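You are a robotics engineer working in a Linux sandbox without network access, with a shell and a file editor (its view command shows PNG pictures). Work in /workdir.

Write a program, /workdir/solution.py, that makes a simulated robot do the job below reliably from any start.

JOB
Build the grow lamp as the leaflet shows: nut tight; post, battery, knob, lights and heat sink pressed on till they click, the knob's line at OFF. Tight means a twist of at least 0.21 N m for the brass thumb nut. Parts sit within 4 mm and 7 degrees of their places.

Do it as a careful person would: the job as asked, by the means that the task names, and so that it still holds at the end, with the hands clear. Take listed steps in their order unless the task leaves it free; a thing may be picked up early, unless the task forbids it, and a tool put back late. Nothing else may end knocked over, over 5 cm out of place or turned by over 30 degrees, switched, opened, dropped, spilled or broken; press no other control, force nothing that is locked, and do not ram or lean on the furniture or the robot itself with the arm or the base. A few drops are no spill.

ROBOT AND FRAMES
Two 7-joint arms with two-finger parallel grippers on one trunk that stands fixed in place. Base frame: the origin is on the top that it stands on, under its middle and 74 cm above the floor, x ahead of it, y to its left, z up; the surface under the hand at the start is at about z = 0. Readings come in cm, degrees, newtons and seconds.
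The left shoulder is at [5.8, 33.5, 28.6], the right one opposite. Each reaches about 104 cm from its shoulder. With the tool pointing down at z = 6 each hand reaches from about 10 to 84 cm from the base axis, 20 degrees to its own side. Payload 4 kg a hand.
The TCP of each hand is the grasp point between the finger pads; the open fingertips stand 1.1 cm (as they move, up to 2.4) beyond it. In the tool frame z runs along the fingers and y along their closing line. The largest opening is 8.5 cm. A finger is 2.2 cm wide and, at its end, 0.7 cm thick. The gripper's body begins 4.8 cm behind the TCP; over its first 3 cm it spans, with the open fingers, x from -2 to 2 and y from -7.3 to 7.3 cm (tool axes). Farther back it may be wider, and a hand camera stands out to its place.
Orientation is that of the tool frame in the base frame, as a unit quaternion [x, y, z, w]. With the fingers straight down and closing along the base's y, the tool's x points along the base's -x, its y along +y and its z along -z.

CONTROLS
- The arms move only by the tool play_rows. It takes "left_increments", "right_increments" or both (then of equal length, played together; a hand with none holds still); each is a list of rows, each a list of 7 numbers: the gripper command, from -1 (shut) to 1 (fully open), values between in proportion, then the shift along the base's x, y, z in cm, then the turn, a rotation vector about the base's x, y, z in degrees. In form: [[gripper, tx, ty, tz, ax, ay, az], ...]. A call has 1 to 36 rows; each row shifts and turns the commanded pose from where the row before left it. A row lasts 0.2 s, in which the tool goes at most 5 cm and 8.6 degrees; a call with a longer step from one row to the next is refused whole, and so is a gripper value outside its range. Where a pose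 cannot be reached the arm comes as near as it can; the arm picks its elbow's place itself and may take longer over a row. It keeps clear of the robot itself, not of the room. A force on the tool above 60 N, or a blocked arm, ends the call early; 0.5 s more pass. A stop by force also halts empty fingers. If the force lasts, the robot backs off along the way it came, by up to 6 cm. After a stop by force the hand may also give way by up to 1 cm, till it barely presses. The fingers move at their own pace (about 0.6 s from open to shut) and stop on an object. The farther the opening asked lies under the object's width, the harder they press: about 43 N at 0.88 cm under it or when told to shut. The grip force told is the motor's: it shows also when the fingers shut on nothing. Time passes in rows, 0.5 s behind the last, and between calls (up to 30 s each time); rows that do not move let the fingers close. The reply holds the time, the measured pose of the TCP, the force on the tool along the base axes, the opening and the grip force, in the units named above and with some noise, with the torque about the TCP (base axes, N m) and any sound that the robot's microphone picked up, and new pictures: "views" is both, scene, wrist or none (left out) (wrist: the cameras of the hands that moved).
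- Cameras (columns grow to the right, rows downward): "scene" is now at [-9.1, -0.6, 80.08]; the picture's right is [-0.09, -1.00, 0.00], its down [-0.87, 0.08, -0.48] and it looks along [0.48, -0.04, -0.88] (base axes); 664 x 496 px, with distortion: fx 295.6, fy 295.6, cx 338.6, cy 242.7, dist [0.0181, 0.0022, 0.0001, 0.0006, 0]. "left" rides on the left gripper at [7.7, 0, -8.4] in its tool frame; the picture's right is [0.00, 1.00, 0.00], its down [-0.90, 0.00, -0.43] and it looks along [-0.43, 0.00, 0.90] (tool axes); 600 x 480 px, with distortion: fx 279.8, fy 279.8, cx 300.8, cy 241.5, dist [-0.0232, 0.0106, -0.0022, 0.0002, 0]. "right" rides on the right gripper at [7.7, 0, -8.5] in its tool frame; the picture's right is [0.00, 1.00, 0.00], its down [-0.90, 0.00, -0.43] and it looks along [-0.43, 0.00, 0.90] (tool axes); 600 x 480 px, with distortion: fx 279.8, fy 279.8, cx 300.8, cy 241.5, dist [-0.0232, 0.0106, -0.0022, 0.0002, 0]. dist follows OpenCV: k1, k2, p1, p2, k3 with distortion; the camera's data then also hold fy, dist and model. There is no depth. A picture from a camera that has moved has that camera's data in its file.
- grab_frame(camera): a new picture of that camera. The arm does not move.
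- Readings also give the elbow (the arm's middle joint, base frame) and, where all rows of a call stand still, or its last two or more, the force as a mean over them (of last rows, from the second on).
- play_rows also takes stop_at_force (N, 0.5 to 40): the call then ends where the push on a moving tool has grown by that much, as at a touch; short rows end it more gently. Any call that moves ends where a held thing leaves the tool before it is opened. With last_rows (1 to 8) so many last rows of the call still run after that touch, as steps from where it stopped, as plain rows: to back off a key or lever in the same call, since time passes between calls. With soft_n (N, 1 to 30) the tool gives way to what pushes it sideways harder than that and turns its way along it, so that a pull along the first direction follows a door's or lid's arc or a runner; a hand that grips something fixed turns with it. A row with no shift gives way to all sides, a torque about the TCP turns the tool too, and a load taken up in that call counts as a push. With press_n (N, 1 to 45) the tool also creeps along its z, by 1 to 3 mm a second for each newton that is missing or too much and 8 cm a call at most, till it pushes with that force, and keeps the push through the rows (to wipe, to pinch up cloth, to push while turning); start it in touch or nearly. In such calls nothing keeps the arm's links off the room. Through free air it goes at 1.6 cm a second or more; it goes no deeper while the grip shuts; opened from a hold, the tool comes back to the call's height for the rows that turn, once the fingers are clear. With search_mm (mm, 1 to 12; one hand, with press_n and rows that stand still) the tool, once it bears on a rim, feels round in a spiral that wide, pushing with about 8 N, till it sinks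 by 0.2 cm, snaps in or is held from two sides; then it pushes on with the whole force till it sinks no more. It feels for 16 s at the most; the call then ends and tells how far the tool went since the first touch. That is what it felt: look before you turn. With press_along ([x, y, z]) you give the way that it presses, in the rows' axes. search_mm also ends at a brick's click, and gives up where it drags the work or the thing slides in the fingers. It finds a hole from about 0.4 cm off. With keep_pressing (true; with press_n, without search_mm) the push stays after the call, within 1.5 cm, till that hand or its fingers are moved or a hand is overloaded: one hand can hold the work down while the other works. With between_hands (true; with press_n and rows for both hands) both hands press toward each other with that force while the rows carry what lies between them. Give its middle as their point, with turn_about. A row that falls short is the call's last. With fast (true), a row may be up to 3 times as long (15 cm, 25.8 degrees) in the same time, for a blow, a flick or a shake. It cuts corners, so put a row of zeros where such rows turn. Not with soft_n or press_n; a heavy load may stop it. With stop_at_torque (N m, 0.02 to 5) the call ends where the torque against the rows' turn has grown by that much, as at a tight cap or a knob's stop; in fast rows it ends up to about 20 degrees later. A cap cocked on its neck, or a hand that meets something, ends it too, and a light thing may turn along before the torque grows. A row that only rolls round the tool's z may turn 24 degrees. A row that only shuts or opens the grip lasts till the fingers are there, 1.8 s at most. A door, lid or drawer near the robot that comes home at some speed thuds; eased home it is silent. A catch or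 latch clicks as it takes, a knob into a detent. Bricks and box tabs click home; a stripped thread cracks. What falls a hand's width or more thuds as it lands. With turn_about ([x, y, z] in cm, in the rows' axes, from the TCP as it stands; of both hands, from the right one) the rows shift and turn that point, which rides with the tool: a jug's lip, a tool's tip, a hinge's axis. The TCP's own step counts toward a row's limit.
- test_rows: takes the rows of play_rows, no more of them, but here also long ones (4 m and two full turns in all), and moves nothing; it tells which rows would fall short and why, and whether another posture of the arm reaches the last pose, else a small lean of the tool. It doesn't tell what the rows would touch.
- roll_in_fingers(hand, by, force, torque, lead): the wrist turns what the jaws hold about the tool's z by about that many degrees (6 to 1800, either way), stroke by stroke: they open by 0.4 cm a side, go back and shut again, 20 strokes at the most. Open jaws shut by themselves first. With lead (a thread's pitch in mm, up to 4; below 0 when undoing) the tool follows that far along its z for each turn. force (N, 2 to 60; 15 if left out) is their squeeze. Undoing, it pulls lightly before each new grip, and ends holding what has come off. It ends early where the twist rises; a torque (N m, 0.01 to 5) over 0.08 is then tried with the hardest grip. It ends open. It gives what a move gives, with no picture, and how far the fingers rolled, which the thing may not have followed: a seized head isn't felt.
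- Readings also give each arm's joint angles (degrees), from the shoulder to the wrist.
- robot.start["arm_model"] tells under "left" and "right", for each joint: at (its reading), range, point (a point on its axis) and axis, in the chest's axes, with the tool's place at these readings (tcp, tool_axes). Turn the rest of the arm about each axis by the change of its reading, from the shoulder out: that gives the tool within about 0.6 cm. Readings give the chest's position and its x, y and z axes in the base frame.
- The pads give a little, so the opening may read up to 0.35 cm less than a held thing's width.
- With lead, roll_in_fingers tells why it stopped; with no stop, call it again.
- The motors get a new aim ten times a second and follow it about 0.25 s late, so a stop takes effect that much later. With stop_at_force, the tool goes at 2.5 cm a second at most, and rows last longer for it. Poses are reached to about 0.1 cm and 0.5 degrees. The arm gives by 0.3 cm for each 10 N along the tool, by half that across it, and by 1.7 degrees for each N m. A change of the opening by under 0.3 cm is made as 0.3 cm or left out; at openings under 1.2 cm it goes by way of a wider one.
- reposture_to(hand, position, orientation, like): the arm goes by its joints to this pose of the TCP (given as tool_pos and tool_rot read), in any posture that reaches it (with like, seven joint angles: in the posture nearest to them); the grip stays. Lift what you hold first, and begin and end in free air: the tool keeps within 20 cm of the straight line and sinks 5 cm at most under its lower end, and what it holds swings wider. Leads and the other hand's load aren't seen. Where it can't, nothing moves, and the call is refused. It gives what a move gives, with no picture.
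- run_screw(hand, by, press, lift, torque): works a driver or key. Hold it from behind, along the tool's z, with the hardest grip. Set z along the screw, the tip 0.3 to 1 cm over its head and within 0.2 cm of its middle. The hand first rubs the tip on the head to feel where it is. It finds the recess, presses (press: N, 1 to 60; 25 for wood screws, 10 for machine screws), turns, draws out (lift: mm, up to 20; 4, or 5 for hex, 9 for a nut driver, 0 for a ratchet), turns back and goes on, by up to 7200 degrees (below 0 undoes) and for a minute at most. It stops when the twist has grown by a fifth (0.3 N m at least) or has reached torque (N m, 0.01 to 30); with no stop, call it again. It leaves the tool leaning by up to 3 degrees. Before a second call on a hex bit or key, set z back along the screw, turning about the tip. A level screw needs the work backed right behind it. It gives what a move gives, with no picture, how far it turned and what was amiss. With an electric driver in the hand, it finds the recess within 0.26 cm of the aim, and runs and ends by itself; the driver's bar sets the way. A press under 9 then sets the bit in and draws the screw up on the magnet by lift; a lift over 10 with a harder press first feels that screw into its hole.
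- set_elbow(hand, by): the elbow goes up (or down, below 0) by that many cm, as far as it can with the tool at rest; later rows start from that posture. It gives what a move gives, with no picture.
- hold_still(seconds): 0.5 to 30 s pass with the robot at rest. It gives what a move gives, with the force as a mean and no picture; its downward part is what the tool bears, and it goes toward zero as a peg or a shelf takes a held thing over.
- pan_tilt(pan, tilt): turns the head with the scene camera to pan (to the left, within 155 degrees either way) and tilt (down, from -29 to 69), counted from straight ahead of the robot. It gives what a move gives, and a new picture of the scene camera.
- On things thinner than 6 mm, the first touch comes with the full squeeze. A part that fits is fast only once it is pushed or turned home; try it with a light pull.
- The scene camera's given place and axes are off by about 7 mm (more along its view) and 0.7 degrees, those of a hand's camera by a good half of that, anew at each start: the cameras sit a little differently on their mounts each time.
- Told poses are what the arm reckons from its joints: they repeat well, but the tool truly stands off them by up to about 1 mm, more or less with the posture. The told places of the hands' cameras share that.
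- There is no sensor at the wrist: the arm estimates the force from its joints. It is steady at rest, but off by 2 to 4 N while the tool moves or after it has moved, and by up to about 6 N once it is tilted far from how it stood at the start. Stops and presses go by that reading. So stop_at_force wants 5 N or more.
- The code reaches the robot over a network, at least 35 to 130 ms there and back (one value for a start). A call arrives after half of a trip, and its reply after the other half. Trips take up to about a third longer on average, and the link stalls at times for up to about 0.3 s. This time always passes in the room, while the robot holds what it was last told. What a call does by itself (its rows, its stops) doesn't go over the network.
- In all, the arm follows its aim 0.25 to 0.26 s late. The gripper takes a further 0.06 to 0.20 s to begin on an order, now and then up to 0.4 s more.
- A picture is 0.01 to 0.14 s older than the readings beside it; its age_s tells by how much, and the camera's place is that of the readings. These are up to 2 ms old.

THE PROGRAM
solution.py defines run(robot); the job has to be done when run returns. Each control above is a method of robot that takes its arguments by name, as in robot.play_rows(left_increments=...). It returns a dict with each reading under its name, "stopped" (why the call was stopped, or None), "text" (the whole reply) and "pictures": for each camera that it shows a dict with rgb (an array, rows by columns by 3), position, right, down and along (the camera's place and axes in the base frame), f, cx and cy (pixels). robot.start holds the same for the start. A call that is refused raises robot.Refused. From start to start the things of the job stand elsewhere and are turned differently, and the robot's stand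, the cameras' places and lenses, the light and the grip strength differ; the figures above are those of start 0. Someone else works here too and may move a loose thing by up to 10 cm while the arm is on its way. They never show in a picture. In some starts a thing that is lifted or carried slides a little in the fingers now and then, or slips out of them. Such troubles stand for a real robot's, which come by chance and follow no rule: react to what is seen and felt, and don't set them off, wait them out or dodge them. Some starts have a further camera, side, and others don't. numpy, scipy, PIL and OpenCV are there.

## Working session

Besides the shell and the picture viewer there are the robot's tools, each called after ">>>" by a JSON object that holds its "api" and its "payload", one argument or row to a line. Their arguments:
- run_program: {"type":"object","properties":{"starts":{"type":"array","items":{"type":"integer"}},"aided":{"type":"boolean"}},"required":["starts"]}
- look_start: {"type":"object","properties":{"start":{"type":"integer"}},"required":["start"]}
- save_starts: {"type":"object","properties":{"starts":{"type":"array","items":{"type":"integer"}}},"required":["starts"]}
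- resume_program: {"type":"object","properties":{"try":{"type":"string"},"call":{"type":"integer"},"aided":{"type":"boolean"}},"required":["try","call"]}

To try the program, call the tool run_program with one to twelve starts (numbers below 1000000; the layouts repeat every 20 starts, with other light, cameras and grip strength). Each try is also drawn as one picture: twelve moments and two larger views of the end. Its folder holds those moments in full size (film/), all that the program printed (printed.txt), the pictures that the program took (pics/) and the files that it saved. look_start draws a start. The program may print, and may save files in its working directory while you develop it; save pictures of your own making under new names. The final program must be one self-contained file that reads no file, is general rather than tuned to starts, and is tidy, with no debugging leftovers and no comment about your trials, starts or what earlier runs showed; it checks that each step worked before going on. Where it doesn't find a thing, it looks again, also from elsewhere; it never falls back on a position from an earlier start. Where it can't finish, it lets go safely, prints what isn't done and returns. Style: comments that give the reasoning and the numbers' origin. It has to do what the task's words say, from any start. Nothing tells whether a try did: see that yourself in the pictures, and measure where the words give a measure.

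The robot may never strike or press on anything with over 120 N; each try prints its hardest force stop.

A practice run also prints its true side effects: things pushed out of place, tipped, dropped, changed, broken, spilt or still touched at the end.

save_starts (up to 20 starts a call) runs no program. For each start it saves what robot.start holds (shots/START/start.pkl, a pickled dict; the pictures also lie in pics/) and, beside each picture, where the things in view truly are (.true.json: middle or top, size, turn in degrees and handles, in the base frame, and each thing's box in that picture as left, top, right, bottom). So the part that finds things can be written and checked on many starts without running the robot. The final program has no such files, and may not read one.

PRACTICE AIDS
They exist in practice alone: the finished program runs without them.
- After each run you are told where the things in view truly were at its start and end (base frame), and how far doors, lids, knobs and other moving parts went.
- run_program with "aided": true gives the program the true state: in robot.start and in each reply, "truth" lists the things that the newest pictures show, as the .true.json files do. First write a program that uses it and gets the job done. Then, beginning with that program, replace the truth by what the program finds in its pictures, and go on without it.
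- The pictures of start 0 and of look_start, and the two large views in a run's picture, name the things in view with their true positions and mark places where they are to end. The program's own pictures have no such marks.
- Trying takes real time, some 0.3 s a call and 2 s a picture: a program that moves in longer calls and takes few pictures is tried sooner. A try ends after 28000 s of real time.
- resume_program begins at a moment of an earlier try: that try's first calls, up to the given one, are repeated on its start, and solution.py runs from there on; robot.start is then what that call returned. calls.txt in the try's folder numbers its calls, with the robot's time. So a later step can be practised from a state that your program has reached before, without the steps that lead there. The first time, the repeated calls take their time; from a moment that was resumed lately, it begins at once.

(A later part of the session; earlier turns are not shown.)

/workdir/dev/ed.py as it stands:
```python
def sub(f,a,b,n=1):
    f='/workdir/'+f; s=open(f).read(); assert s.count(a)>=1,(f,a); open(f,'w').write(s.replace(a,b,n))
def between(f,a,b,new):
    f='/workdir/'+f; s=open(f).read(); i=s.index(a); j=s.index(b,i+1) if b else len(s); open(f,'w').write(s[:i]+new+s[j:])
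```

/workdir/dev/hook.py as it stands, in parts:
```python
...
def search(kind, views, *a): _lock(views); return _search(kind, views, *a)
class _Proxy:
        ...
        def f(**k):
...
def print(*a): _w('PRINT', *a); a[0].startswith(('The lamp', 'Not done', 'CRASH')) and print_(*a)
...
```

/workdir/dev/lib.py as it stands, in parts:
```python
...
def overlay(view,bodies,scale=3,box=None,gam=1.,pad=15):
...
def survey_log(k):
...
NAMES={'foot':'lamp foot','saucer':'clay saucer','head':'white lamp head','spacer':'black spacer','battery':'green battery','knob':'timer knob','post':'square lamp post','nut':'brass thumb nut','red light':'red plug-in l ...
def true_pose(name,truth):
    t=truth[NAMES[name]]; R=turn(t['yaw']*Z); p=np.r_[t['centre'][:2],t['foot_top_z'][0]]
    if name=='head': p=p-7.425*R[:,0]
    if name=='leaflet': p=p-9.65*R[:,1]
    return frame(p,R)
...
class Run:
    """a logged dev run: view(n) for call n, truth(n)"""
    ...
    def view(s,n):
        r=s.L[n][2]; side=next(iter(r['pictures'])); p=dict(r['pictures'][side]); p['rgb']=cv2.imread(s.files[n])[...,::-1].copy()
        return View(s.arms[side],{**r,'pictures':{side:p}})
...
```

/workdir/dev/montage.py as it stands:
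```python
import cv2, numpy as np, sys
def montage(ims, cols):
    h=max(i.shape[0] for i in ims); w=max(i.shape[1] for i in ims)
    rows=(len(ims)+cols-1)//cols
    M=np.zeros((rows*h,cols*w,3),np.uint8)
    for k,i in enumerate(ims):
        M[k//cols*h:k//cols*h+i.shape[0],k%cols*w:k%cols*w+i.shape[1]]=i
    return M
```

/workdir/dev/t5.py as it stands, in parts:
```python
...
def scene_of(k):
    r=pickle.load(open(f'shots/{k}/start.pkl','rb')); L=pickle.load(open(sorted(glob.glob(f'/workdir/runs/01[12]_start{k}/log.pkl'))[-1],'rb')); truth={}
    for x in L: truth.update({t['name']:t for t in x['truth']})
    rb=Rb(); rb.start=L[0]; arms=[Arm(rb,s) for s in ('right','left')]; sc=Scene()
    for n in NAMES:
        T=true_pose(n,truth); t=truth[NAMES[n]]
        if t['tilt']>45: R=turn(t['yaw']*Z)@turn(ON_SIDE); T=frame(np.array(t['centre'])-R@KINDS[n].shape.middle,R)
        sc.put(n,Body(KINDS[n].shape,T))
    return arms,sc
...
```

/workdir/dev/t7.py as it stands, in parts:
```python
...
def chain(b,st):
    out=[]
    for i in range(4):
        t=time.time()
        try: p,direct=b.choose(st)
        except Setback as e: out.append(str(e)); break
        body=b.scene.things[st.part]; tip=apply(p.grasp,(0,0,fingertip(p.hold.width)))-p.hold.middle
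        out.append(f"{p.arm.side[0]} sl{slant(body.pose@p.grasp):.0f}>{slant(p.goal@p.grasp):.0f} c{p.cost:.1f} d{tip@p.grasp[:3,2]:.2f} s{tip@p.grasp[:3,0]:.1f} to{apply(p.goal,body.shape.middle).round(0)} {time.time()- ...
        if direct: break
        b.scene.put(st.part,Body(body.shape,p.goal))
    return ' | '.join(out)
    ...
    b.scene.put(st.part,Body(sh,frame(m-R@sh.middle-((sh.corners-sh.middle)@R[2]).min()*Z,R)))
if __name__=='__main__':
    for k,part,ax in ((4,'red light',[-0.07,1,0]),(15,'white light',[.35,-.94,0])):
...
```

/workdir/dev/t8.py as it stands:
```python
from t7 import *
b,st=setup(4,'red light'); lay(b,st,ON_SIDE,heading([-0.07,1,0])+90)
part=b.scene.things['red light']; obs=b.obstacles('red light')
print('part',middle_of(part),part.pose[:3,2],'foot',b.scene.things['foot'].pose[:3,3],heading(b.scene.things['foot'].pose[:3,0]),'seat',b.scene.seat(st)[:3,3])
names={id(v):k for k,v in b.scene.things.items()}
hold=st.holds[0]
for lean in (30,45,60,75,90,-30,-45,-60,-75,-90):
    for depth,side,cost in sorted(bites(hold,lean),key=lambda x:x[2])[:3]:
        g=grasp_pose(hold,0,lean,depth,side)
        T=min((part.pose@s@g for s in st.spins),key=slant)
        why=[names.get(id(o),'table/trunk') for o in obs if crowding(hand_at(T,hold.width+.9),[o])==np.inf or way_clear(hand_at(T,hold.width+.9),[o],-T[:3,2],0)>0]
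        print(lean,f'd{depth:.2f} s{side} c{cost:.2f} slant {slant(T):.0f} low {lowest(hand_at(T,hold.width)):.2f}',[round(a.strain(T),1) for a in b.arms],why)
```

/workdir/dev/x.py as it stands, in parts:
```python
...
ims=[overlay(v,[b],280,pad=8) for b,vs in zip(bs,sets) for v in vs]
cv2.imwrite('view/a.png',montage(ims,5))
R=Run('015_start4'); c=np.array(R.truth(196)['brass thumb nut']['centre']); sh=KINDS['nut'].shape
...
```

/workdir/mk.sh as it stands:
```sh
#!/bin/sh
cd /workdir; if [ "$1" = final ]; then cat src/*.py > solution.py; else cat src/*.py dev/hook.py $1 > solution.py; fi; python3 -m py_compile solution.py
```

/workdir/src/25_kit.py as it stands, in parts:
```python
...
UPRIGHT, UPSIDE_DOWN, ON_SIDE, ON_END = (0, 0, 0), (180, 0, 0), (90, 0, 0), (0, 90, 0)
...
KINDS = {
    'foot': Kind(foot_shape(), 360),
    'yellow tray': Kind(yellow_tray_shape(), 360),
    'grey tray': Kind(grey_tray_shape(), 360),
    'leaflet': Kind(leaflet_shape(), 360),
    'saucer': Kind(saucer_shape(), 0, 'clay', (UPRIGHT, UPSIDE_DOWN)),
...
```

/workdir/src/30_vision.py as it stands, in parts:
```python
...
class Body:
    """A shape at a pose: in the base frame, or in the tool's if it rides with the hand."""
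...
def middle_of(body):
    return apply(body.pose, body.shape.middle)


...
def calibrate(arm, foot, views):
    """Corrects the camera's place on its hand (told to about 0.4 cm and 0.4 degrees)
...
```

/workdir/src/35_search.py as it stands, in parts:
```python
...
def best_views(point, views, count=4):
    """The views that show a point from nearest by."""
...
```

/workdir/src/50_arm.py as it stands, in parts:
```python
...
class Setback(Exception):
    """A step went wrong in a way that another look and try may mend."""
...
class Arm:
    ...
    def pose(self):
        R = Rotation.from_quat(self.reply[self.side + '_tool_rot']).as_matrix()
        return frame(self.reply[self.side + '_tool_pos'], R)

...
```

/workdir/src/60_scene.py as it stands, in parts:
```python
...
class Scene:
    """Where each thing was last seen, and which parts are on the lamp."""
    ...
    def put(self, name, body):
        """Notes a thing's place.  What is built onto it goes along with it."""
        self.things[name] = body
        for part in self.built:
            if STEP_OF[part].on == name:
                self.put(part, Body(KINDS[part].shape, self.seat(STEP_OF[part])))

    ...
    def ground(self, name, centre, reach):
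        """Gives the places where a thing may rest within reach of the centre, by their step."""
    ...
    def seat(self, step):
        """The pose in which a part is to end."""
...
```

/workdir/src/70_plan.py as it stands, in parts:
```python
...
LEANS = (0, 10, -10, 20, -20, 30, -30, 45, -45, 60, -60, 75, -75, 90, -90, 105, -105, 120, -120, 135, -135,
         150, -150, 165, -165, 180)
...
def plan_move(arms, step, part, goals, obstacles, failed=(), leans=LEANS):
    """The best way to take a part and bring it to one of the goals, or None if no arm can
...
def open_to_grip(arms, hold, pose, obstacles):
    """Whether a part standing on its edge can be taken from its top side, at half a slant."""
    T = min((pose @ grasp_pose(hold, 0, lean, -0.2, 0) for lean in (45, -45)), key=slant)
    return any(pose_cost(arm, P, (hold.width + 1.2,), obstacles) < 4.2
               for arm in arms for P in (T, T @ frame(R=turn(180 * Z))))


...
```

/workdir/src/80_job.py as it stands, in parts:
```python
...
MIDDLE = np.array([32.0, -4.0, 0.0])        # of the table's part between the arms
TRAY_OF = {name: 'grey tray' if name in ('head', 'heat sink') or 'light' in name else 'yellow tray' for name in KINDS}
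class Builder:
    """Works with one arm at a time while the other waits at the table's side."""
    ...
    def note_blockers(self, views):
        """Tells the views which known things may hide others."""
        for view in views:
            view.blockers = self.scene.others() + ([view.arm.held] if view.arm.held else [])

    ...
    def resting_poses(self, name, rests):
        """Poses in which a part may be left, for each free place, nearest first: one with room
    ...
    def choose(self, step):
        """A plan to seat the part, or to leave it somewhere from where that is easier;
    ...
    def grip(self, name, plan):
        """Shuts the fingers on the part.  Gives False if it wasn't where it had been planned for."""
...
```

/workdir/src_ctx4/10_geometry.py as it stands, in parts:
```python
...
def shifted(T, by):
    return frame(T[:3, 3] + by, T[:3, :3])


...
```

```bash
cd /workdir; sed -i "s|r=pickle.load(open(f'shots/{k}/start.pkl','rb')); ||" dev/t5.py; python dev/t8.py
```

```text
part [ 23.8 -15.3   1.3] [-0.07  1.    0.  ] foot [24.9  0.5  0. ] 9.0 seat [22.21  2.73 14.08]
30 d0.75 s0 c0.00 slant 60 low -0.03 [inf, 0.3] ['table/trunk', 'foot', 'saucer', 'head', 'post', 'nut']
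30 d0.75 s0.3 c0.15 slant 60 low 0.23 [inf, 0.3] ['foot', 'saucer', 'head', 'post', 'nut']
30 d0.75 s-0.3 c0.15 slant 60 low -0.29 [inf, 0.3] ['table/trunk', 'foot', 'saucer', 'head', 'battery', 'post', 'nut']
45 d0.80 s0 c0.00 slant 45 low -0.04 [inf, 0.0] ['table/trunk', 'head', 'spacer', 'post', 'nut']
45 d0.65 s0 c0.02 slant 45 low 0.07 [inf, 0.0] ['head', 'spacer', 'post', 'nut']
45 d0.80 s0.3 c0.15 slant 45 low 0.17 [inf, 0.0] ['head', 'spacer', 'post', 'nut']
60 d0.78 s0 c0.00 slant 30 low 0.07 [inf, np.float64(0.1)] []
60 d0.63 s0 c0.00 slant 30 low 0.20 [inf, np.float64(0.1)] []
60 d0.48 s0 c0.09 slant 30 low 0.33 [inf, np.float64(0.1)] []
75 d0.72 s0 c0.00 slant 15 low 0.32 [inf, np.float64(0.2)] []
75 d0.57 s0 c0.00 slant 15 low 0.47 [inf, np.float64(0.2)] []
75 d0.42 s0 c0.02 slant 15 low 0.61 [inf, np.float64(0.2)] []
90 d0.60 s0 c0.00 slant 0 low 0.70 [np.float64(1.4), 0.0] []
90 d0.45 s0 c0.00 slant 0 low 0.85 [np.float64(1.3), 0.0] []
90 d0.30 s0 c0.00 slant 0 low 1.00 [np.float64(1.3), 0.0] []
-30 d0.75 s0 c0.00 slant 60 low -1.87 [0.0, inf] ['table/trunk', 'foot', 'saucer', 'head', 'post', 'nut']
-30 d0.75 s0.3 c0.15 slant 60 low -2.13 [0.0, inf] ['table/trunk', 'foot', 'saucer', 'head', 'battery', 'post']
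-30 d0.75 s-0.3 c0.15 slant 60 low -1.61 [0.0, inf] ['table/trunk', 'foot', 'saucer', 'head', 'post', 'nut']
-45 d0.80 s0 c0.00 slant 45 low -0.04 [0.0, inf] ['table/trunk', 'saucer', 'head', 'spacer', 'post', 'nut']
-45 d0.65 s0 c0.02 slant 45 low 0.07 [0.0, inf] ['saucer', 'head', 'spacer', 'post', 'nut']
-45 d0.80 s0.3 c0.15 slant 45 low -0.25 [0.0, inf] ['table/trunk', 'saucer', 'head', 'spacer', 'post', 'nut']
-60 d0.78 s0 c0.00 slant 30 low 0.07 [0.0, inf] ['head', 'post', 'nut']
-60 d0.63 s0 c0.00 slant 30 low 0.20 [0.0, inf] ['head', 'post', 'nut']
-60 d0.48 s0 c0.09 slant 30 low 0.33 [0.0, inf] ['head', 'post', 'nut']
-75 d0.72 s0 c0.00 slant 15 low 0.32 [0.0, inf] []
-75 d0.57 s0 c0.00 slant 15 low 0.47 [0.0, inf] []
-75 d0.42 s0 c0.02 slant 15 low 0.61 [0.0, inf] []
-90 d0.60 s0 c0.00 slant 0 low 0.70 [np.float64(1.2), inf] []
-90 d0.45 s0 c0.00 slant 0 low 0.85 [np.float64(1.1), inf] []
-90 d0.30 s0 c0.00 slant 0 low 1.00 [np.float64(1.1), inf] []
```

```bash
cd /workdir/dev; cat > e1.py <<'E'
from ed import *
between('src/80_job.py','    def choose(self, step):','    def grip(self',
'''    def choose(self, step):
        """A plan to seat the part, or to leave it somewhere from where that is easier;
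        and whether it is the first of these."""
        part, obstacles = self.scene.things[step.part], self.obstacles(step.part)
        upright, overturned = part.pose[2, 2] > 0.7, part.pose[2, 2] < -0.5
        goals = [shifted(self.scene.seat(step), step.proud * Z) @ spin for spin in step.spins]
        plan = None
        if upright or step.part != 'knob':          # a lying knob doesn't show its line
            leans = (0,) if step.part == 'nut' else LEANS       # the wrist must spin the nut about its axis
            plan = plan_move(self.arms, step, part, goals, obstacles, self.failed, leans)
        # A part goes in best from an upright grip, but the post would hardly stand on the table.
        if plan and (upright and (plan.cost < 6.5 or self.detours) or step.part == 'post' or self.detours > 3):
            return plan, True
        # One grip turns a part by a quarter.  So one that is overturned, or lies with its top
        # side hemmed in, is first laid on its edge with that side open to the next grip.
        for on_edge in (False, True)[overturned:2 - upright]:
            rests = (ON_END, np.negative(ON_END)) if on_edge else (UPRIGHT,)
            for goals in itertools.islice(self.resting_poses(step.part, rests), 10 if on_edge else 4):
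                if on_edge:
                    goals = [goal for goal in goals if open_to_grip(self.arms, step.holds[0], goal, obstacles)]
                detour = goals and plan_move(self.arms, step, part, goals, obstacles, self.failed)
                if detour and not (upright and plan and plan.cost + 2 < detour.cost):
                    return detour, False
        if plan:
            return plan, True
        raise Setback('no grip reaches it')

''')
E
python e1.py; cd ..; time python dev/t7.py
```

```text
Traceback (most recent call last):
  File "/workdir/dev/t7.py", line 24, in <module>
    b,st=setup(k,part); lay(b,st,ON_SIDE,heading(ax)+90); print(k,part,b.scene.things[part].pose[:3,2],chain(b,st),flush=True)
                                                                                                       ~~~~~^^^^^^
  File "/workdir/dev/t7.py", line 12, in chain
    try: p,direct=b.choose(st)
                  ~~~~~~~~^^^^
  File "/workdir/src/80_job.py", line 219, in choose
    for on_edge in (False, True)[overturned:2 - upright]:
                   ~~~~~~~~~~~~~^^^^^^^^^^^^^^^^^^^^^^^^
TypeError: slice indices must be integers or None or have an __index__ method

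real	0m3.230s
user	0m3.261s
sys	0m0.082s
```

```bash
cd /workdir/dev; cat > e1.py <<'E'
from ed import *
sub('src/80_job.py','for on_edge in (False, True)[overturned:2 - upright]:','for on_edge in [False] if upright else [True] if overturned else [False, True]:')
E
python e1.py; cd ..; time python dev/t7.py
```

```text
4 red light [-0.07  1.    0.  ] l sl0>0 c0.2 d0.60 s0.0 to[ 23. -13.   1.] 14s | l sl45>45 c6.1 d0.65 s-0.0 to[ 23. -13.   1.] 7s | l sl0>0 c0.9 d0.53 s0.0 to[22.  3. 16.] 1s
15 white light [ 0.35 -0.94  0.  ] r sl33>60 c9.7 d0.18 s-0.6 to[ 41. -22.   1.] 4s | l sl0>0 c0.9 d0.53 s0.0 to[ 30. -18.  16.] 1s
4 nut (180, 0, 0) r sl45>45 c8.2 d0.03 s-0.6 to[32. 29.  2.] 6s | l sl47>45 c7.8 d0.03 s0.0 to[32. 29.  1.] 1s | r sl0>0 c0.9 d0.50 s0.0 to[16.  2. 18.] 0s
0 nut (180, 0, 0) r sl45>45 c7.8 d0.03 s-0.6 to[23. 26.  2.] 2s | l sl45>45 c7.0 d0.33 s0.3 to[ 38. -25.   1.] 3s | r sl0>0 c0.8 d0.50 s0.0 to[34.  4. 18.] 0s
5 nut (90, 0, 0) r sl47>45 c7.6 d0.03 s-0.0 to[26. 29.  1.] 2s | r sl0>0 c0.8 d0.50 s0.0 to[31. 12. 18.] 0s
1 knob (180, 0, 0) l sl30>61 c8.3 d-0.06 s0.3 to[38. 32.  2.] 2s | r sl45>45 c7.9 d0.27 s-0.3 to[ 32. -13.   1.] 7s | l sl0>0 c0.8 d0.62 s0.0 to[21.  3.  2.] 0s
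2 knob (90, 0, 0) l sl47>45 c8.0 d-0.18 s0.0 to[41.  2.  1.] 5s | l sl0>0 c0.8 d0.62 s0.0 to[23. -5.  2.] 0s
3 blue light (180, 0, 0) l sl45>45 c8.2 d0.05 s-0.6 to[ 38. -34.   2.] 7s | r sl45>45 c5.8 d0.65 s0.0 to[38.  8.  1.] 6s | r sl0>0 c0.8 d0.53 s0.0 to[26. -7. 16.] 1s
6 heat sink (180, 0, 0) no grip reaches it
7 head (180, 0, 0) no grip reaches it
8 post (88, 0, 0) r sl28>60 c9.2 d0.89 s-0.6 to[43.  8. 10.] 1s
9 spacer (90, 0, 0) r sl0>0 c0.3 d0.60 s0.0 to[20.  8.  1.] 1s | r sl45>45 c8.1 d-0.25 s0.3 to[29. 29.  1.] 1s | r sl0>0 c2.0 d0.33 s0.0 to[34.  3. 16.] 1s
10 battery (90, 0, 0) l sl45>45 c6.2 d0.86 s-0.3 to[ 17. -19.   1.] 10s | l sl0>0 c0.7 d0.85 s0.0 to[ 25. -13.   3.] 0s
real	1m24.896s
user	1m24.529s
sys	0m0.152s
```

```bash
cd /workdir/dev; cat > e1.py <<'E'
from ed import *
sub('src/80_job.py','''                if detour and not (upright and plan and plan.cost + 2 < detour.cost):
                    return detour, False
''','''                if upright:
                    worth = detour and not (plan and plan.cost + 2 < detour.cost)
                else:
                    worth = detour and (on_edge or self.detours or detour.cost < 8.5)
                if worth:
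                    return detour, False
''')
E
python e1.py; cd ..; cat dev/t3.py; sed -n 1,40p runs/015_start15/log.txt | cut -c1-220
```

```text
from lib import *
import time
out=open(f'view/t3_{sys.argv[1]}.txt','w')
for k in map(int,sys.argv[1:]):
    L,arms,views,truth=survey_log(k); B={}
    def box(x0,x1,y0,y1):
        def ground(step):
            P=np.mgrid[x0:x1:step,y0:y1:step,0:1].reshape(3,-1).T
            for n,b in B.items():
                q=apply(inverse(b.pose),P)
                if 'tray' in n: P[(np.abs(q[:,:2])<[12.5,14.5]).all(1),2]=.4
                elif n=='foot': P[(np.abs(q[:,:2])<[11.5,7]).all(1),2]=1.2
                elif n=='leaflet': P=P[q[:,1]<0]
                else:
                    near=np.linalg.norm(q-b.shape.middle,axis=1)<b.shape.radius+2; near[near]=b.shape.gap(q[near]+.5*b.pose[2,:3])<.3; P=P[~near]
            return P
        return ground
    for n in ['foot','yellow tray','grey tray','leaflet','post','saucer','head','heat sink','battery','knob','nut','red light','blue light','white light','spacer']:
        t=time.time(); g={'foot':box(15,50,-25,15),'yellow tray':box(20,45,5,45),'grey tray':box(20,45,-55,-15),'leaflet':box(45,70,-25,15)}.get(n) or box(8,56,-62,55)
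        if n=='post': h=apply(B['yellow tray'].pose,(*HOLDER,0)); g=box(h[0]-.8,h[0]+.8,h[1]-.8,h[1]+.8)
        F=search(KINDS[n],views[:4]+views[7:11] if n in('foot','leaflet') else views,g); t=time.time()-t
        F.sort(key=lambda b:-b.score)
        if not F: print(k,n,'NONE',file=out); continue
        if n=='foot':
            for a in arms.values(): calibrate(a,F[0],[v for v in views if v.arm is a])
            F[0]=appraise(F[0],views[:4]+views[7:11],[.5,.5,.01,.01,.01,2])
        B[n]=F[0]; T=true_pose(n,truth); c=np.array(truth[NAMES[n]]['centre'])
        for v in views: v.blockers=list(B.values())
        d=lambda b: np.linalg.norm((middle_of(b)-c)[:2]) if n!='leaflet' else np.linalg.norm(offset(T,b.pose)[:2])
        per=KINDS[n].period or (n=='knob')*360
        print(k,f'{n:12s} {t:.1f}s',' '.join(f'{b.score:.2f}@{d(b):.1f}/{angle_between(b.pose[:3,2],Z):.0f}'+(f'/{wrap(offset(T,b.pose)[5],per):.0f}' if per else '') for b in F[:4]),file=out,flush=True)
[3 10]     repo r {}  [46.69, -27.75, 32.07] F [0.3, 1.4, -0.4] w 8.52
[33 85] search foot 8 [ 31.43 -12.64   1.86] y-136.9 t0.8 s0.51 T[31.6, -12.9, 2.3] y-137 t0
[33 85] calib right 0.76 [-0.05  0.47  0.73 -0.77 -0.35 -0.39]
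[33 85] calib left 0.72 [-0.22 -0.1  -0.44 -0.42 -0.26  0.04]
[33 85] search yellow tray 14 [33.62 18.5   1.4 ] y-87.6 t0.5 s0.77 | [33.61 18.51  1.37] y92.5 t0.8 s0.54 T[33.6, 18.5, 1.7] y-88 t0(old)
[33 85] search grey tray 14 [ 34.78 -41.11   0.68] y-88.7 t0.3 s0.88 | [ 33.8  -41.13   0.69] y91.3 t0.2 s0.47 T[34.7, -41.1, 0.7] y-89 t0
[33 85] search leaflet 14 [ 57.95 -12.14  13.39] y-89.6 t0.4 s0.93 | [41.55 -4.69 13.25] y88.4 t0.7 s0.30 T[60.5, -12.0, 13.3] y-90 t0(old)
[33 85] search head 14 [ 42.25 -40.87   1.33] y-88.7 t0.2 s0.73 | [ 42.24 -40.84   0.91] y-88.8 t178.2 s0.47 T[42.2, -40.9, 1.4] y-89 t0
[33 85] search post 14 [35.9  13.08  8.48] y2.5 t0.2 s0.77 T[35.9, 13.0, 8.7] y-88 t0
[33 85] search heat sink 14 [ 33.99 -41.11   1.54] y91.4 t0.2 s0.75 | [ 33.93 -41.07   0.99] y91.2 t179.8 s0.57 T[33.9, -41.1, 1.6] y-89 t0
[33 85] search saucer 14 [40.48 23.3   1.19] y-4.4 t0.3 s0.90 | [40.82 23.28  1.43] y-0.3 t179.8 s0.38 T[40.4, 23.2, 1.4] y-88 t0
[33 85] search battery 14 [25.99 11.2   1.45] y92.7 t0.3 s0.81 | [25.98 11.2   1.45] y92.7 t90.2 s0.73 T[25.9, 11.1, 1.8] y-88 t0
[33 85] search red light 14 [ 28.64 -30.94   1.31] y1.8 t0.0 s0.81 | [ 28.63 -31.26   1.91] y-179.6 t89.9 s0.32 T[28.6, -30.9, 1.5] y45 t0
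[33 85] search blue light 14 [ 28.77 -41.87   1.38] y2.3 t0.0 s0.81 | [ 28.51 -42.4    1.89] y159.0 t90.0 s0.37 T[28.7, -41.8, 1.5] y12 t1
[33 85] search white light 14 [ 28.41 -51.94   1.21] y-1.2 t0.0 s0.40 | [ 28.23 -51.64   1.37] y-0.4 t180.0 s0.21 T[28.2, -51.7, 1.7] y-160 t90
[33 85] search white light 14 [31.64 23.74  0.98] y-0.0 t0.0 s0.56 | [ 28.41 -51.95   1.21] y-0.6 t0.0 s0.40 T[28.2, -51.7, 1.7] y-160 t90
[33 85] search knob 14 [50.09  2.71  1.4 ] y103.0 t90.1 s0.16 | [31.73 24.92  1.75] y-179.5 t90.1 s0.14 T[31.6, 23.9, 1.3] y-88 t0
[33 85] search knob 14 [ 28.41 -52.     1.15] y-2.7 t180.0 s0.37 | [ 28.36 -51.92   1.53] y14.7 t90.1 s0.30 T[31.6, 23.9, 1.3] y-88 t0
[33 85] search nut 14 [25.67 18.16  0.87] y1.2 t0.0 s0.73 | [25.67 18.18  1.24] y1.1 t180.0 s0.48 T[25.6, 18.1, 1.1] y-88 t0
[33 85] search spacer 14 [25.46 24.15  0.64] y-0.9 t0.0 s0.78 T[25.4, 24.1, 0.8] y-88 t0
[37 130]   follow foot 2 ok [ 31.7  -12.83   2.04] y-136.7 t0.6 s0.73 T[31.6, -12.9, 2.3] y-137 t0
[37 130] calib left 0.72 [-0.33  0.09 -0.61 -0.19 -0.02 -0.11]
[42 151]   follow foot 2 ok [ 31.65 -12.91   2.12] y-136.6 t0.5 s0.72 T[31.6, -12.9, 2.3] y-137 t0
[42 151] calib right 0.74 [-0.11  0.52  0.63 -0.75 -0.24 -0.33]
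[42 151] == PLAN saucer right direct cost 0.7 slant 0 open 9.6
[44 159]   follow saucer 1 ok [40.5  23.2   1.39] y-4.4 t0.1 s0.87 T[40.4, 23.2, 1.4] y-88 t0
[46 162]   follow saucer 1 ok [40.49 23.21  1.42] y-4.0 t0.1 s0.87 T[40.4, 23.2, 1.4] y-88 t0
[46 162]   follow saucer 2 ok [40.5  23.21  1.42] y-3.7 t0.0 s0.86 T[40.4, 23.2, 1.4] y-88 t0
[49 166]   held [40.51 23.16  2.37] y-3.6 t0.1 s0.83 tool [0.04 0.02 1.06] T[40.4, 23.2, 2.3] y-87 t0
[51 173]   held [ 35.47 -16.63   4.26] y28.9 t0.5 s0.89 tool [0.03 0.03 1.07] T[35.4, -16.6, 4.2] y-55 t0
[51 173]   follow foot 1 ok [ 31.62 -12.92   2.22] y-136.4 t0.3 s0.66 T[31.6, -12.9, 2.3] y-137 t0
[53 175]   held [ 32.   -15.58   3.29] y29.0 t0.6 s0.90 tool [0.02 0.03 1.08] T[32.0, -15.6, 3.3] y-55 t0
[53 175]   follow foot 2 ok [ 31.63 -12.94   2.27] y-136.3 t0.5 s0.69 T[31.6, -12.9, 2.3] y-137 t0
[53 175]   lined [ 32.02 -15.58   3.26]
[55 178]     play r {'press_n': 8}  [31.94, -15.42, 3.31] F [-0.1, 2.2, 6.3] w 7.72
[56 180]     play r {'press_n': 8}  [31.94, -15.42, 3.31] F [0.1, 2.3, 5.3] w 7.72
[59 184]   follow foot 1 ok [ 31.64 -12.94   2.23] y-136.5 t0.3 s0.69 T[31.6, -12.9, 2.3] y-137 t0
[59 184]   follow saucer 1 ok [ 31.98 -15.44   2.23] y29.1 t0.0 s0.96 T[31.9, -15.4, 2.2] y-55 t0
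[59 184] DONE saucer T[31.9, -15.4, 2.2] y-55 t0 cpu 59 mb 388
[59 184] == PLAN battery right direct cost 0.4 slant 0 open 4.6
```

```bash
cd /workdir; cat > dev/t9.py <<'E'
"""offline survey with the real Builder.find on a logged run: t9.py RUN"""
from lib import *
import time
def offline(name,verbose=True,only=None):
    if name.isdigit(): L,arms,views,truth=survey_log(int(name))
    else:
        r=Run(name); ns=sorted(r.files)[:14]; views=[r.view(n) for n in ns]; truth=r.truth(ns[-1]); arms=r.arms
    b=Builder.__new__(Builder); b.scene=Scene(); b.arms=list(arms.values())
    for a in b.arms: a.held=None
    if name.isdigit():
        F=search(KINDS['foot'],views[:4]+views[7:11],b.scene.ground('foot',MIDDLE,26))
        for a in b.arms: calibrate(a,F[0],[v for v in views if v.arm is a])
    for n in NAMES:
        if NAMES[n] in truth and n not in (only or ()): b.scene.put(n,Body(KINDS[n].shape,true_pose(n,truth)))
    return b,views,truth
if __name__=='__main__':
    n=sys.argv[2].replace('_',' ')
    b,views,truth=offline(sys.argv[1],only=[n]); print(truth[NAMES[n]]['centre'],truth[NAMES[n]]['tilt'])
    b.note_blockers(views)
    for rests in (None,[ON_SIDE]):
        t=time.time(); F=search(KINDS[n],views,b.scene.ground(n,middle_of(b.scene.things[TRAY_OF[n]]),24),rests)
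        print(f'{time.time()-t:.0f}s',[(middle_of(f).round(1).tolist(),f.pose[:3,2].round(1).tolist(),round(f.score,2)) for f in F[:4]])
    near=best_views(np.array(truth[NAMES[n]]['centre']),views)
    cv2.imwrite('view/a.png',np.hstack([cv2.resize(overlay(v,F[:1],300),(300,300)) for v in near]))
E
python dev/t9.py 015_start15 white_light; python dev/t9.py 15 white_light;  python dev/t9.py 015_start4 red_light;python dev/t9.py 015_start15 white_light >/dev/null
```

```text
[28.2, -51.7, 1.7] 90
2s [([28.3, -51.8, 1.6], [0.3, -0.9, -0.0], np.float64(0.57)), ([28.4, -52.0, 1.3], [0.0, 0.0, 1.0], np.float64(0.42)), ([28.6, -52.7, 1.6], [-0.3, 1.0, 0.0], np.float64(0.4)), ([28.0, -51.6, 1.4], [0.0, -0.0, -1.0], np.float64(0.22))]
2s [([28.3, -51.8, 1.6], [0.3, -0.9, -0.0], np.float64(0.57)), ([28.6, -52.7, 1.6], [-0.3, 1.0, 0.0], np.float64(0.4)), ([46.3, -48.2, 1.7], [-0.1, 1.0, 0.0], np.float64(0.11))]
[28.2, -51.7, 1.7] 90
2s [([28.3, -51.8, 1.5], [0.3, -0.9, -0.0], np.float64(0.68)), ([28.5, -51.7, 1.4], [0.0, 0.0, 1.0], np.float64(0.55)), ([28.2, -52.4, 1.7], [0.4, 0.9, 0.0], np.float64(0.43)), ([28.6, -51.7, 1.7], [-0.6, -0.8, -0.0], np.float64(0.33))]
2s [([28.3, -51.8, 1.5], [0.3, -0.9, -0.0], np.float64(0.68)), ([28.2, -52.4, 1.7], [0.4, 0.9, 0.0], np.float64(0.43)), ([28.6, -51.7, 1.7], [-0.6, -0.8, -0.0], np.float64(0.33))]
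[23.8, -15.3, 1.3] 90
2s [([23.8, -15.3, 1.4], [-0.0, 1.0, -0.0], np.float64(0.67)), ([23.8, -15.1, 1.0], [0.0, -0.0, 1.0], np.float64(0.42)), ([23.8, -15.6, 1.0], [-0.0, 0.0, -1.0], np.float64(0.24))]
1s [([23.8, -15.3, 1.4], [-0.0, 1.0, -0.0], np.float64(0.67))]
```

View /workdir/view/a.png

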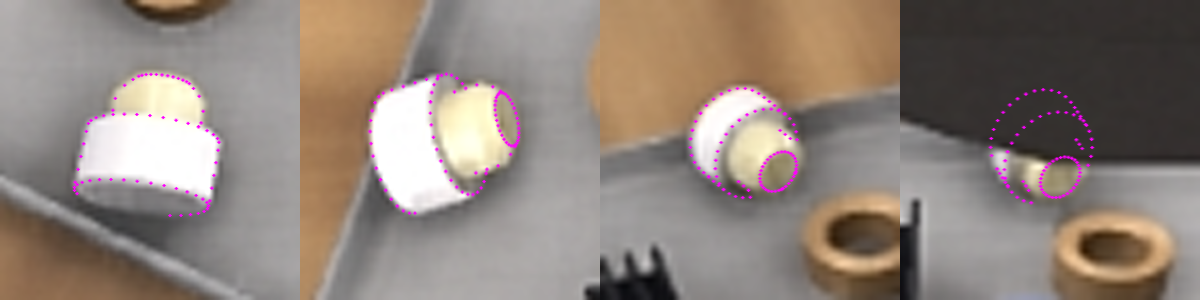

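```bash
cd /workdir; ./mk.sh; python -c "import ast;ast.parse(open('solution.py').read())"; cat dev/sum.sh dev/seg.sh dev/ins.py dev/final.py dev/err.py
```

```text
#!/bin/sh
# troubles of each run of a batch
for d in /workdir/runs/$1*; do echo "# $(basename $d) $(grep -c DONE $d/log.txt) $(tail -1 $d/log.txt | cut -c1-70)"; grep -E "SETBACK|again|FAIL|DETOUR|MOVE ENDED|search_mm|Error" $d/log.txt | sed -E 's/ +/ /g' | cut -c1-${3:-150} | head -${2:-8}; done
#!/bin/sh
# dev/seg.sh run from to : log lines between call numbers, compact
awk -v a=$2 -v b=$3 '{n=substr($1,2)+0} n>=a&&n<=b' /workdir/runs/$1/log.txt | grep -v -E "${4:-PRINT}" | sed -E "s/ +/ /g; s/^\[([0-9]+) [0-9]+\]/\1/; s/play //; s/\{'press_n': ([0-9]+)\}/p\1/; s/\{'press_n': ([0-9]+), 'search_mm': [0-9.]+\} the \w+ tool went since the first touch:/SEARCH/; s/stopped in row [0-9]+ \(\w+ hand\)://; s/; the commanded pose is now the measured one//; s/, / /g; s/follow //; s/\[ /[/g; s/ \]/]/g" | cut -c1-${5:-190}
"""per insertion: height over the seat after the light push, search, snap force"""
import re,sys,glob,collections
D=collections.defaultdict(list)
for f in sorted(sum((glob.glob(f'/workdir/runs/{a}*/log.txt') for a in sys.argv[1:]),[])):
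    cur=None
    for l in open(f):
        if '== PLAN' in l: part=re.search(r'PLAN (.*?) (left|right)',l)[1]; cur=None
        elif 'lined' in l: z0=float(l.split('lined')[1].strip(' []\n').split()[2]); cur=dict(s=f.split('start')[1].split('/')[0],t='',h=None); D[part].append(cur)
        elif cur and "press_n'" in l:
            n=int(re.search(r"press_n': (\d+)",l)[1]); z=float(re.search(r'([-\d.]+)\] F',l)[1]); w=float(l.split()[-1])
            if n==8: cur['h']=z-z0
            elif 'search_mm' in l:
                m=re.search(r'touch: \[([-\d.]+), ([-\d.]+), ([-\d.]+)',l); cur['t']+=f" S{(float(m[1])**2+float(m[2])**2)**.5:.2f}>{z-z0:.2f}" if m else ' S?'
            if 'snap' in l: cur['t']+=f" {'p' if w<.1 else 'g'}{n}"
        elif cur and 'twist' in l: cur['t']+=' tight'
for p,v in D.items(): print(p,'|'.join(f"{c['s']}:{c['h'] if c['h'] is not None else 9:.2f}{c['t']}" for c in v[:28]).replace('0.','.'))
"""true end poses of the parts relative to their places (aided logs)"""
from lib import *
def report(tr):
    f=true_pose('foot',tr); sc=Scene(); sc.things['foot']=Body(KINDS['foot'].shape,f); out=[]; P={'foot':f}
    for st in STEPS:
        P[st.part]=P[st.on]@frame(st.seat); t=tr[NAMES[st.part]]; sh=KINDS[st.part].shape
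        d=(np.array(t['centre'])-apply(P[st.part],sh.middle)); yaw=wrap(t['yaw']-tr['lamp foot']['yaw'],st.period) if st.period else 0
        out.append(f"{st.part[:4]} {np.linalg.norm(d[:2]):.1f}/{d[2]:.1f}"+(f"/y{yaw:.0f}" if st.period else '')+(f"/t{t['tilt']}" if t['tilt'] else ''))
    return ' '.join(out)
if __name__=='__main__':
    for d in sorted(sum((glob.glob(f'/workdir/runs/{a}*/log.pkl') for a in sys.argv[1:]),[])):
        R=Run(d.split('/')[-2]); print(d.split('/')[-2],report(R.truth(9999)))
"""errors of fits against truth, in tool axes"""
from lib import *
import collections
D=collections.defaultdict(list)
for d in sorted(sum((glob.glob(f'/workdir/runs/{a}*/rec.pkl') for a in sys.argv[1:]),[])):
    R=pickle.load(open(d,'rb')); per=collections.defaultdict(list)
    for r in R:
        t=r['truth']
        if not t or t['tilt']>15: continue
        e=r['tool'][:3,:3].T@(r['middle']-np.array(t['centre']))
        tilt=angle_between(r['pose'][:3,2],Z)
        D[r['kind'],r['name']].append(np.r_[e,abs(tilt-t['tilt']),r['score']])
        if r['kind']=='follow' and r['name']!='foot': per[r['side']].append(e)
    print(d.split('/')[-2],*(f"{s[0]} {np.median(v,0)}" for s,v in per.items()))
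for k,v in sorted(D.items()):
    v=np.array(v); print(f'{k[0]:6s} {k[1]:11s} {len(v):3d} med',np.median(v[:,:3],0),'p90',np.percentile(np.abs(v[:,:3]),90,0),'tilt %.1f %.1f'%(np.median(v[:,3]),v[:,3].max()),'s %.2f %.2f'%(v[:,4].min(),np.median(v[:,4])))
```

>>> {"api": "run_program", "payload": {
  "starts": [4,10],
  "aided": true
}}

```text
start 4: the program ran to its end; ended at 938 s after 318 calls; force stops 0; side effects: none; picture: runs/018_start4/film.png
truly, at the start (base frame, cm): lamp foot middle [24.9, 0.5, 2.3], turned 9.0 degrees; clay saucer middle [37.0, 31.5, 1.4], turned -90.0 degrees; white lamp head middle [37.5, -30.9, 1.4], turned -90.0 degrees; green battery middle [22.0, 20.0, 1.8], turned -90.0 degrees; timer knob middle [28.2, 32.5, 1.3], turned -90.0 degrees; square lamp post middle [32.0, 21.5, 8.7], turned -90.0 degrees; black heat sink middle [29.5, -34.6, 1.6], turned 96.0 degrees; grow lamp leaflet middle [55.5, -2.0, 13.3], turned -90.0 degrees; yellow lamp tray middle [30.0, 27.0, 1.7], turned -90.0 degrees; grey lamp tray middle [30.0, -31.0, 0.7], turned -90.0 degrees; blue towel middle [21.9, 52.0, 2.0], its own corners [[20.0, 52.3, 0.1], [13.4, 47.8, 1.2], [30.0, 46.6, 1.5], [36.3, 48.4, 0.1]], 21% lying open
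truly, at the end (base frame, cm): lamp foot middle [25.1, 0.4, 2.3], turned 8.0 degrees; clay saucer middle [26.2, 2.6, 2.2], turned -126.0 degrees; white lamp head middle [23.7, 2.6, 14.7], turned 8.0 degrees; black spacer middle [16.3, 1.7, 16.1], turned -157.0 degrees; green battery middle [18.3, -4.9, 2.6], turned -171.0 degrees; timer knob middle [34.1, -2.5, 2.1], turned 8.0 degrees; square lamp post middle [16.3, 1.6, 9.5], turned -82.0 degrees; brass thumb nut middle [16.3, 1.6, 17.2], turned 73.0 degrees; black heat sink middle [26.2, 3.0, 16.3], turned -172.0 degrees; tube plug middle [49.3, -62.0, 0.7], turned 90.0 degrees; tube plug middle [49.3, -63.9, 0.7], turned 90.0 degrees; tube plug middle [49.3, -65.8, 0.7], turned 90.0 degrees; blue towel middle [21.9, 52.0, 2.0], its own corners [[20.0, 52.3, 0.1], [13.4, 47.8, 1.2], [30.0, 46.6, 1.5], [36.3, 48.4, 0.1]], 21% lying open; tube plug middle [49.3, -67.7, 0.7], turned 90.0 degrees; tube plug middle [49.3, -69.6, 0.7], turned 90.0 degrees; drip tube middle [21.5, -62.0, 0.2]
The lamp is built.

start 10: the program ran to its end; ended at 834 s after 295 calls; force stops 0; side effects: none; picture: runs/018_start10/film.png
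truly, at the start (base frame, cm): lamp foot middle [33.8, -12.4, 2.3], turned -27.0 degrees; clay saucer middle [42.0, 21.5, 1.4], turned -90.0 degrees; white lamp head middle [42.2, -42.8, 1.4], turned -90.0 degrees; black spacer middle [27.0, 23.0, 0.8], turned -90.0 degrees; green battery middle [27.0, 10.0, 1.8], turned -90.0 degrees; timer knob middle [33.2, 22.5, 1.3], turned -90.0 degrees; square lamp post middle [37.0, 11.5, 8.7], turned -90.0 degrees; brass thumb nut middle [27.0, 17.0, 1.1], turned -90.0 degrees; red plug-in light middle [27.9, -39.8, 1.5], turned 31.0 degrees; blue plug-in light middle [28.3, -45.7, 1.5], turned -65.0 degrees; white plug-in light middle [25.3, -53.6, 1.5], turned -107.0 degrees; black heat sink middle [33.9, -42.8, 1.6], turned -90.0 degrees; yellow lamp tray middle [35.0, 17.0, 1.7], turned -90.0 degrees; grow lamp leaflet middle [60.5, -12.0, 13.3], turned -90.0 degrees; grey lamp tray middle [34.7, -42.8, 0.7], turned -90.0 degrees; blue towel middle [26.9, 42.0, 2.0], its own corners [[25.0, 42.3, 0.1], [18.5, 37.8, 1.2], [35.0, 36.6, 1.5], [41.3, 38.4, 0.1]], 21% lying open
truly, at the end (base frame, cm): lamp foot middle [33.9, -12.3, 2.3], turned -26.0 degrees; clay saucer middle [36.1, -11.2, 2.2], turned -113.0 degrees; white lamp head middle [34.0, -9.7, 14.7], turned -27.0 degrees; black spacer middle [27.4, -6.3, 16.1], turned -161.0 degrees; green battery middle [25.3, -12.8, 2.6], turned -27.0 degrees; timer knob middle [39.7, -19.9, 2.1], turned -26.0 degrees; square lamp post middle [27.4, -6.3, 9.5], turned 64.0 degrees; brass thumb nut middle [27.4, -6.3, 17.2], turned 5.0 degrees; black heat sink middle [36.3, -10.9, 16.3], turned -27.0 degrees; grey lamp tray middle [34.7, -42.8, 0.7], turned -90.0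 degrees; blue towel middle [26.9, 42.0, 2.0], its own corners [[25.0, 42.3, 0.1], [18.5, 37.8, 1.2], [35.0, 36.6, 1.5], [41.3, 38.4, 0.1]], 21% lying open; drip tube middle [26.5, -72.0, 0.2]; drip tube middle [26.5, -73.9, 0.2]; tube plug middle [54.3, -72.0, 0.7], turned 90.0 degrees; drip tube middle [26.5, -75.8, 0.2]; tube plug middle [54.3, -73.9, 0.7], turned 90.0 degrees
The lamp is built.
```

```bash
cd /workdir; dev/sum.sh 018 12 170; cd dev; python final.py 018; cd ..; python dev/ins.py 018; grep -n "PLAN red" runs/018_start4/log.txt
```

```text
# 018_start10 11 [295 834] PRINT The lamp is built.
[62 200] follow battery 1 FAIL [27.02 10.54 1.8 ] y90.5 t0.0 s0.03 T[33.6, 9.0, 1.8] y-87 t0
[70 218] again battery T[33.6, 9.0, 1.8] y-87 t0 cpu 44 mb 387
[167 415] !! SETBACK in grip the fingers missed it
[262 772] play r {'press_n': 12.0, 'search_mm': 3} the right tool went since the first touch: [0.1, 0.16, -0.24] | stopped in row 7 (right hand): it sank and bears again,
# 018_start4 11 [318 938] PRINT The lamp is built.
[129 333] follow foot 1 FAIL [24.88 0.31 2.3 ] y8.8 t0.0 s0.00 T[24.9, 0.5, 2.3] y9 t0
[166 410] MOVE ENDED [18.75 3.82 22.49] [20.93 17.06 11.89] [ 95. 42.9 37.2 87.6 -28.6 59. -27.8]
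[167 411] !! SETBACK in route it slipped out of the fingers
[194 643] == PLAN red light left DETOUR cost 0.1 slant 0 open 4.4
[209 697] again red light T[23.0, -13.1, 1.3] y-91 t90 cpu 74 mb 400
[209 697] == PLAN red light left DETOUR cost 6.3 slant 45 open 4.4
[222 726] again red light T[23.0, -13.0, 1.1] y10 t0 cpu 81 mb 400
[257 805] play l {'press_n': 12.0, 'search_mm': 3} the left tool went since the first touch: [-0.05, 0.17, -0.26] [25.91, 3.28, 18.15] F [0.2, 0.5, 8.6] w 2.58
[284 872] play l {'press_n': 12.0, 'search_mm': 3} the left tool went since the first touch: [0.15, 0.09, -0.22] [30.33, 3.79, 18.25] F [-3.9, -4.2, 2.6] w 2.55
018_start10 sauc 0.2/0.0 batt 0.0/0.0/y-1 knob 0.2/0.0/y0 post 0.1/0.0/y0 head 0.2/0.0/y-1 spac 0.1/0.0 nut 0.1/0.0 red  0.2/0.0/t1 blue 0.3/0.0 whit 0.4/0.0 heat 0.3/0.0/y-1
018_start4 sauc 0.2/0.0 batt 0.1/0.0/y1 knob 0.0/0.0/y0 post 0.2/0.0/y0 head 0.2/0.0/y0 spac 0.1/0.0 nut 0.2/0.0 red  0.2/0.0 blue 0.2/0.0 whit 0.2/0.0 heat 0.2/0.0/y0
saucer 10:.05|4:.10
battery 10:.28 p22|4:-.06 g8
knob 10:.07 g28|4:.14 g18
post 10:.19 g38|4:.46 g28
head 10:.04|4:.09
spacer 10:-.01|4:.04
nut 10:.77 tight|4:.80 tight
red light 10:.45 g28|4:.61 g28
blue light 10:.67 g28|4:.73 S.18>.46 p32
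white light 10:.72 S.19>.49 p32|4:.69 S.17>.47 p32
heat sink 10:.15 g18|4:.20 g28
158:[194 643] == PLAN red light left DETOUR cost 0.1 slant 0 open 4.4
167:[209 697] == PLAN red light left DETOUR cost 6.3 slant 45 open 4.4
175:[222 726] == PLAN red light left direct cost 0.9 slant 0 open 4.4
```

```bash
cd /workdir; dev/seg.sh 018_start4 124 134; echo; dev/seg.sh 018_start4 158 196 'PRINT|roll'; echo; dev/seg.sh 018_start10 160 176
```

```text
124 head 1 ok [37.52 -30.87 1.47] y-89.9 t0.1 s0.84 T[37.5 -30.9 1.4] y-90 t0
124 head 2 ok [37.52 -30.87 1.48] y-89.9 t0.1 s0.87 T[37.5 -30.9 1.4] y-90 t0
127 held [37.5 -30.86 2.54] y-90.1 t0.5 s0.83 tool [7.39 0.02 1.68] T[37.5 -30.9 2.5] y-90 t0
129 held [23.9 -0.68 20.63] y8.9 t0.2 s0.76 tool [7.39 0.02 1.67] T[24.0 -0.7 20.6] y9 t0
129 foot 1 FAIL [24.88 0.31 2.3] y8.8 t0.0 s0.00 T[24.9 0.5 2.3] y9 t0
129 post 1 ok [16.05 1.62 9.5] y8.8 t0.0 s0.70 T[16.1 1.6 9.5] y-81 t0
131 held [23.37 2.73 19.68] y8.9 t0.4 s0.78 tool [7.39 0.03 1.68] T[23.4 2.7 19.6] y9 t0
131 foot 2 ok [24.89 0.5 2.3] y9.0 t0.0 s0.88 T[24.9 0.5 2.3] y9 t0
131 post 2 ok [16.05 1.63 9.5] y8.5 t0.1 s0.71 T[16.1 1.6 9.5] y-81 t0
131 lined [16.08 1.66 16.39]
133 l {'press_n': 8.0} [16.1 1.58 19.57] F [-0.2 -0.4 0.8] w 2.65
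134 l {'press_n': 8.0} [16.08 1.62 18.54] F [-0.2 -0.1 0.5] w 2.65

158 head 1 ok [23.44 2.77 14.51] y8.9 t2.3 s0.87 T[23.5 2.8 14.5] y9 t2
158 spacer 1 ok [16.11 1.67 16.1] y-65.8 t0.0 s0.72 T[16.2 1.7 16.2] y-156 t2
158 misfit [0.06 0. 0. 0.]
158 DONE spacer T[16.2 1.7 16.2] y-156 t2 cpu 52 mb 400
158 == PLAN nut right direct cost 1.0 slant 0 open 4.8
160 nut 1 ok [21.86 26.99 1.11] y1.0 t0.0 s0.84 T[22.0 27.0 1.1] y-90 t0
162 nut 1 ok [21.87 27. 1.14] y0.9 t0.1 s0.90 T[22.0 27.0 1.1] y-90 t0
162 nut 2 ok [21.87 27.01 1.15] y0.8 t0.1 s0.89 T[22.0 27.0 1.1] y-90 t0
165 held [21.81 27.04 2.13] y0.8 t0.2 s0.85 tool [0.04 -0.06 2.09] T[22.0 27.0 2.1] y-90 t1
166 r {}  the held thing left the tool [20.93 17.06 11.89] F [-0.9 -0.4 -2.0] w 0.0
166 MOVE ENDED [18.75 3.82 22.49] [20.93 17.06 11.89] [95. 42.9 37.2 87.6 -28.6 59. -27.8]
167 !! SETBACK in route it slipped out of the fingers
174 search nut 3 [21.27 19.77 1.] y0.5 t0.0 s0.67 | [21.26 19.76 1.23] y0.2 t180.0 s0.55 T[21.4 19.8 1.1] y-131 t0
174 == PLAN nut right direct cost 0.9 slant 0 open 4.8
176 nut 1 ok [21.25 19.78 1.11] y0.5 t0.0 s0.91 T[21.4 19.8 1.1] y-131 t0
178 nut 1 ok [21.24 19.79 1.14] y0.5 t0.0 s0.87 T[21.4 19.8 1.1] y-131 t0
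178 nut 2 ok [21.24 19.8 1.15] y0.6 t0.0 s0.90 T[21.4 19.8 1.1] y-131 t0
181 held [21.21 19.77 2.09] y0.5 t0.2 s0.82 tool [0.01 -0.06 2.08] T[21.3 19.8 2.1] y-132 t0
183 held [18.81 3.79 20.52] y-141.0 t0.1 s0.83 tool [0.02 -0.06 2.07] T[18.8 3.8 20.5] y87 t0
183 head 1 ok [23.47 2.74 14.5] y9.0 t2.4 s0.85 T[23.5 2.8 14.5] y9 t2
185 held [16.11 1.53 19.45] y-141.0 t0.3 s0.85 tool [0.02 -0.06 2.07] T[16.2 1.5 19.4] y87 t0
185 head 2 ok [23.46 2.74 14.52] y9.0 t2.5 s0.87 T[23.5 2.8 14.5] y9 t2
185 lined [16.06 1.58 19.26]
187 r {'press_n': 8.0} [16.09 1.62 20.06] F [-0.1 -1.8 8.9] w 2.92
188 r {'press_n': 8.0} [16.09 1.62 20.06] F [-0.2 -1.9 8.9] w 2.92
194 head 1 ok [23.43 2.67 14.65] y8.5 t1.9 s0.83 T[23.5 2.7 14.7] y8 t0
194 nut 1 ok [16.07 1.58 17.21] y-140.9 t0.0 s0.78 T[16.2 1.6 17.2] y73 t0
194 misfit [0.02 0.01 0.02 0.]
194 DONE nut T[16.2 1.6 17.2] y73 t0 cpu 56 mb 400
194 == PLAN red light left DETOUR cost 0.1 slant 0 open 4.4

160 foot 1 ok [33.73 -12.39 2.3] y-26.6 t0.1 s0.66 T[33.8 -12.4 2.3] y-27 t0
160 post 1 ok [27.5 -6.45 9.5] y-26.5 t0.0 s0.59 T[27.4 -6.3 9.5] y63 t0
160 head 1 ok [33.88 -9.69 14.5] y-26.9 t2.4 s0.76 T[34.0 -9.7 14.5] y-27 t2
160 misfit [0.31 0.11 2.39 -0.3]
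160 DONE head T[34.0 -9.7 14.5] y-27 t2 cpu 59 mb 387
160 == PLAN spacer right direct cost 3.2 slant 0 open 4.0
162 spacer 1 ok [26.93 23. 0.8] y-1.0 t0.0 s0.77 T[27.0 23.0 0.8] y-90 t0
164 spacer 1 ok [26.96 22.97 0.79] y-1.1 t0.0 s0.85 T[27.0 23.0 0.8] y-90 t0
164 spacer 2 ok [26.95 22.98 0.8] y-1.2 t0.0 s0.82 T[27.0 23.0 0.8] y-90 t0
167 !! SETBACK in grip the fingers missed it
167 == PLAN spacer right direct cost 2.5 slant 0 open 4.0
169 spacer 1 ok [26.97 22.99 0.8] y-1.2 t0.0 s0.73 T[27.0 23.0 0.8] y-90 t0
171 spacer 1 ok [26.97 22.96 0.8] y-1.3 t0.0 s0.82 T[27.0 23.0 0.8] y-90 t0
171 spacer 2 ok [26.97 22.97 0.8] y-1.5 t0.0 s0.79 T[27.0 23.0 0.8] y-90 t0
174 held [26.96 22.94 1.76] y-1.5 t0.0 s0.76 tool [-0.01 0.01 2.37] T[27.0 23.0 1.8] y-90 t0
176 held [28.78 -3.23 20.04] y-72.4 t0.3 s0.75 tool [-0.02 -0.01 2.37] T[28.9 -3.2 20.0] y-161 t0
176 head 1 ok [33.93 -9.71 14.53] y-27.0 t2.3 s0.72 T[34.0 -9.7 14.5] y-27 t2
```

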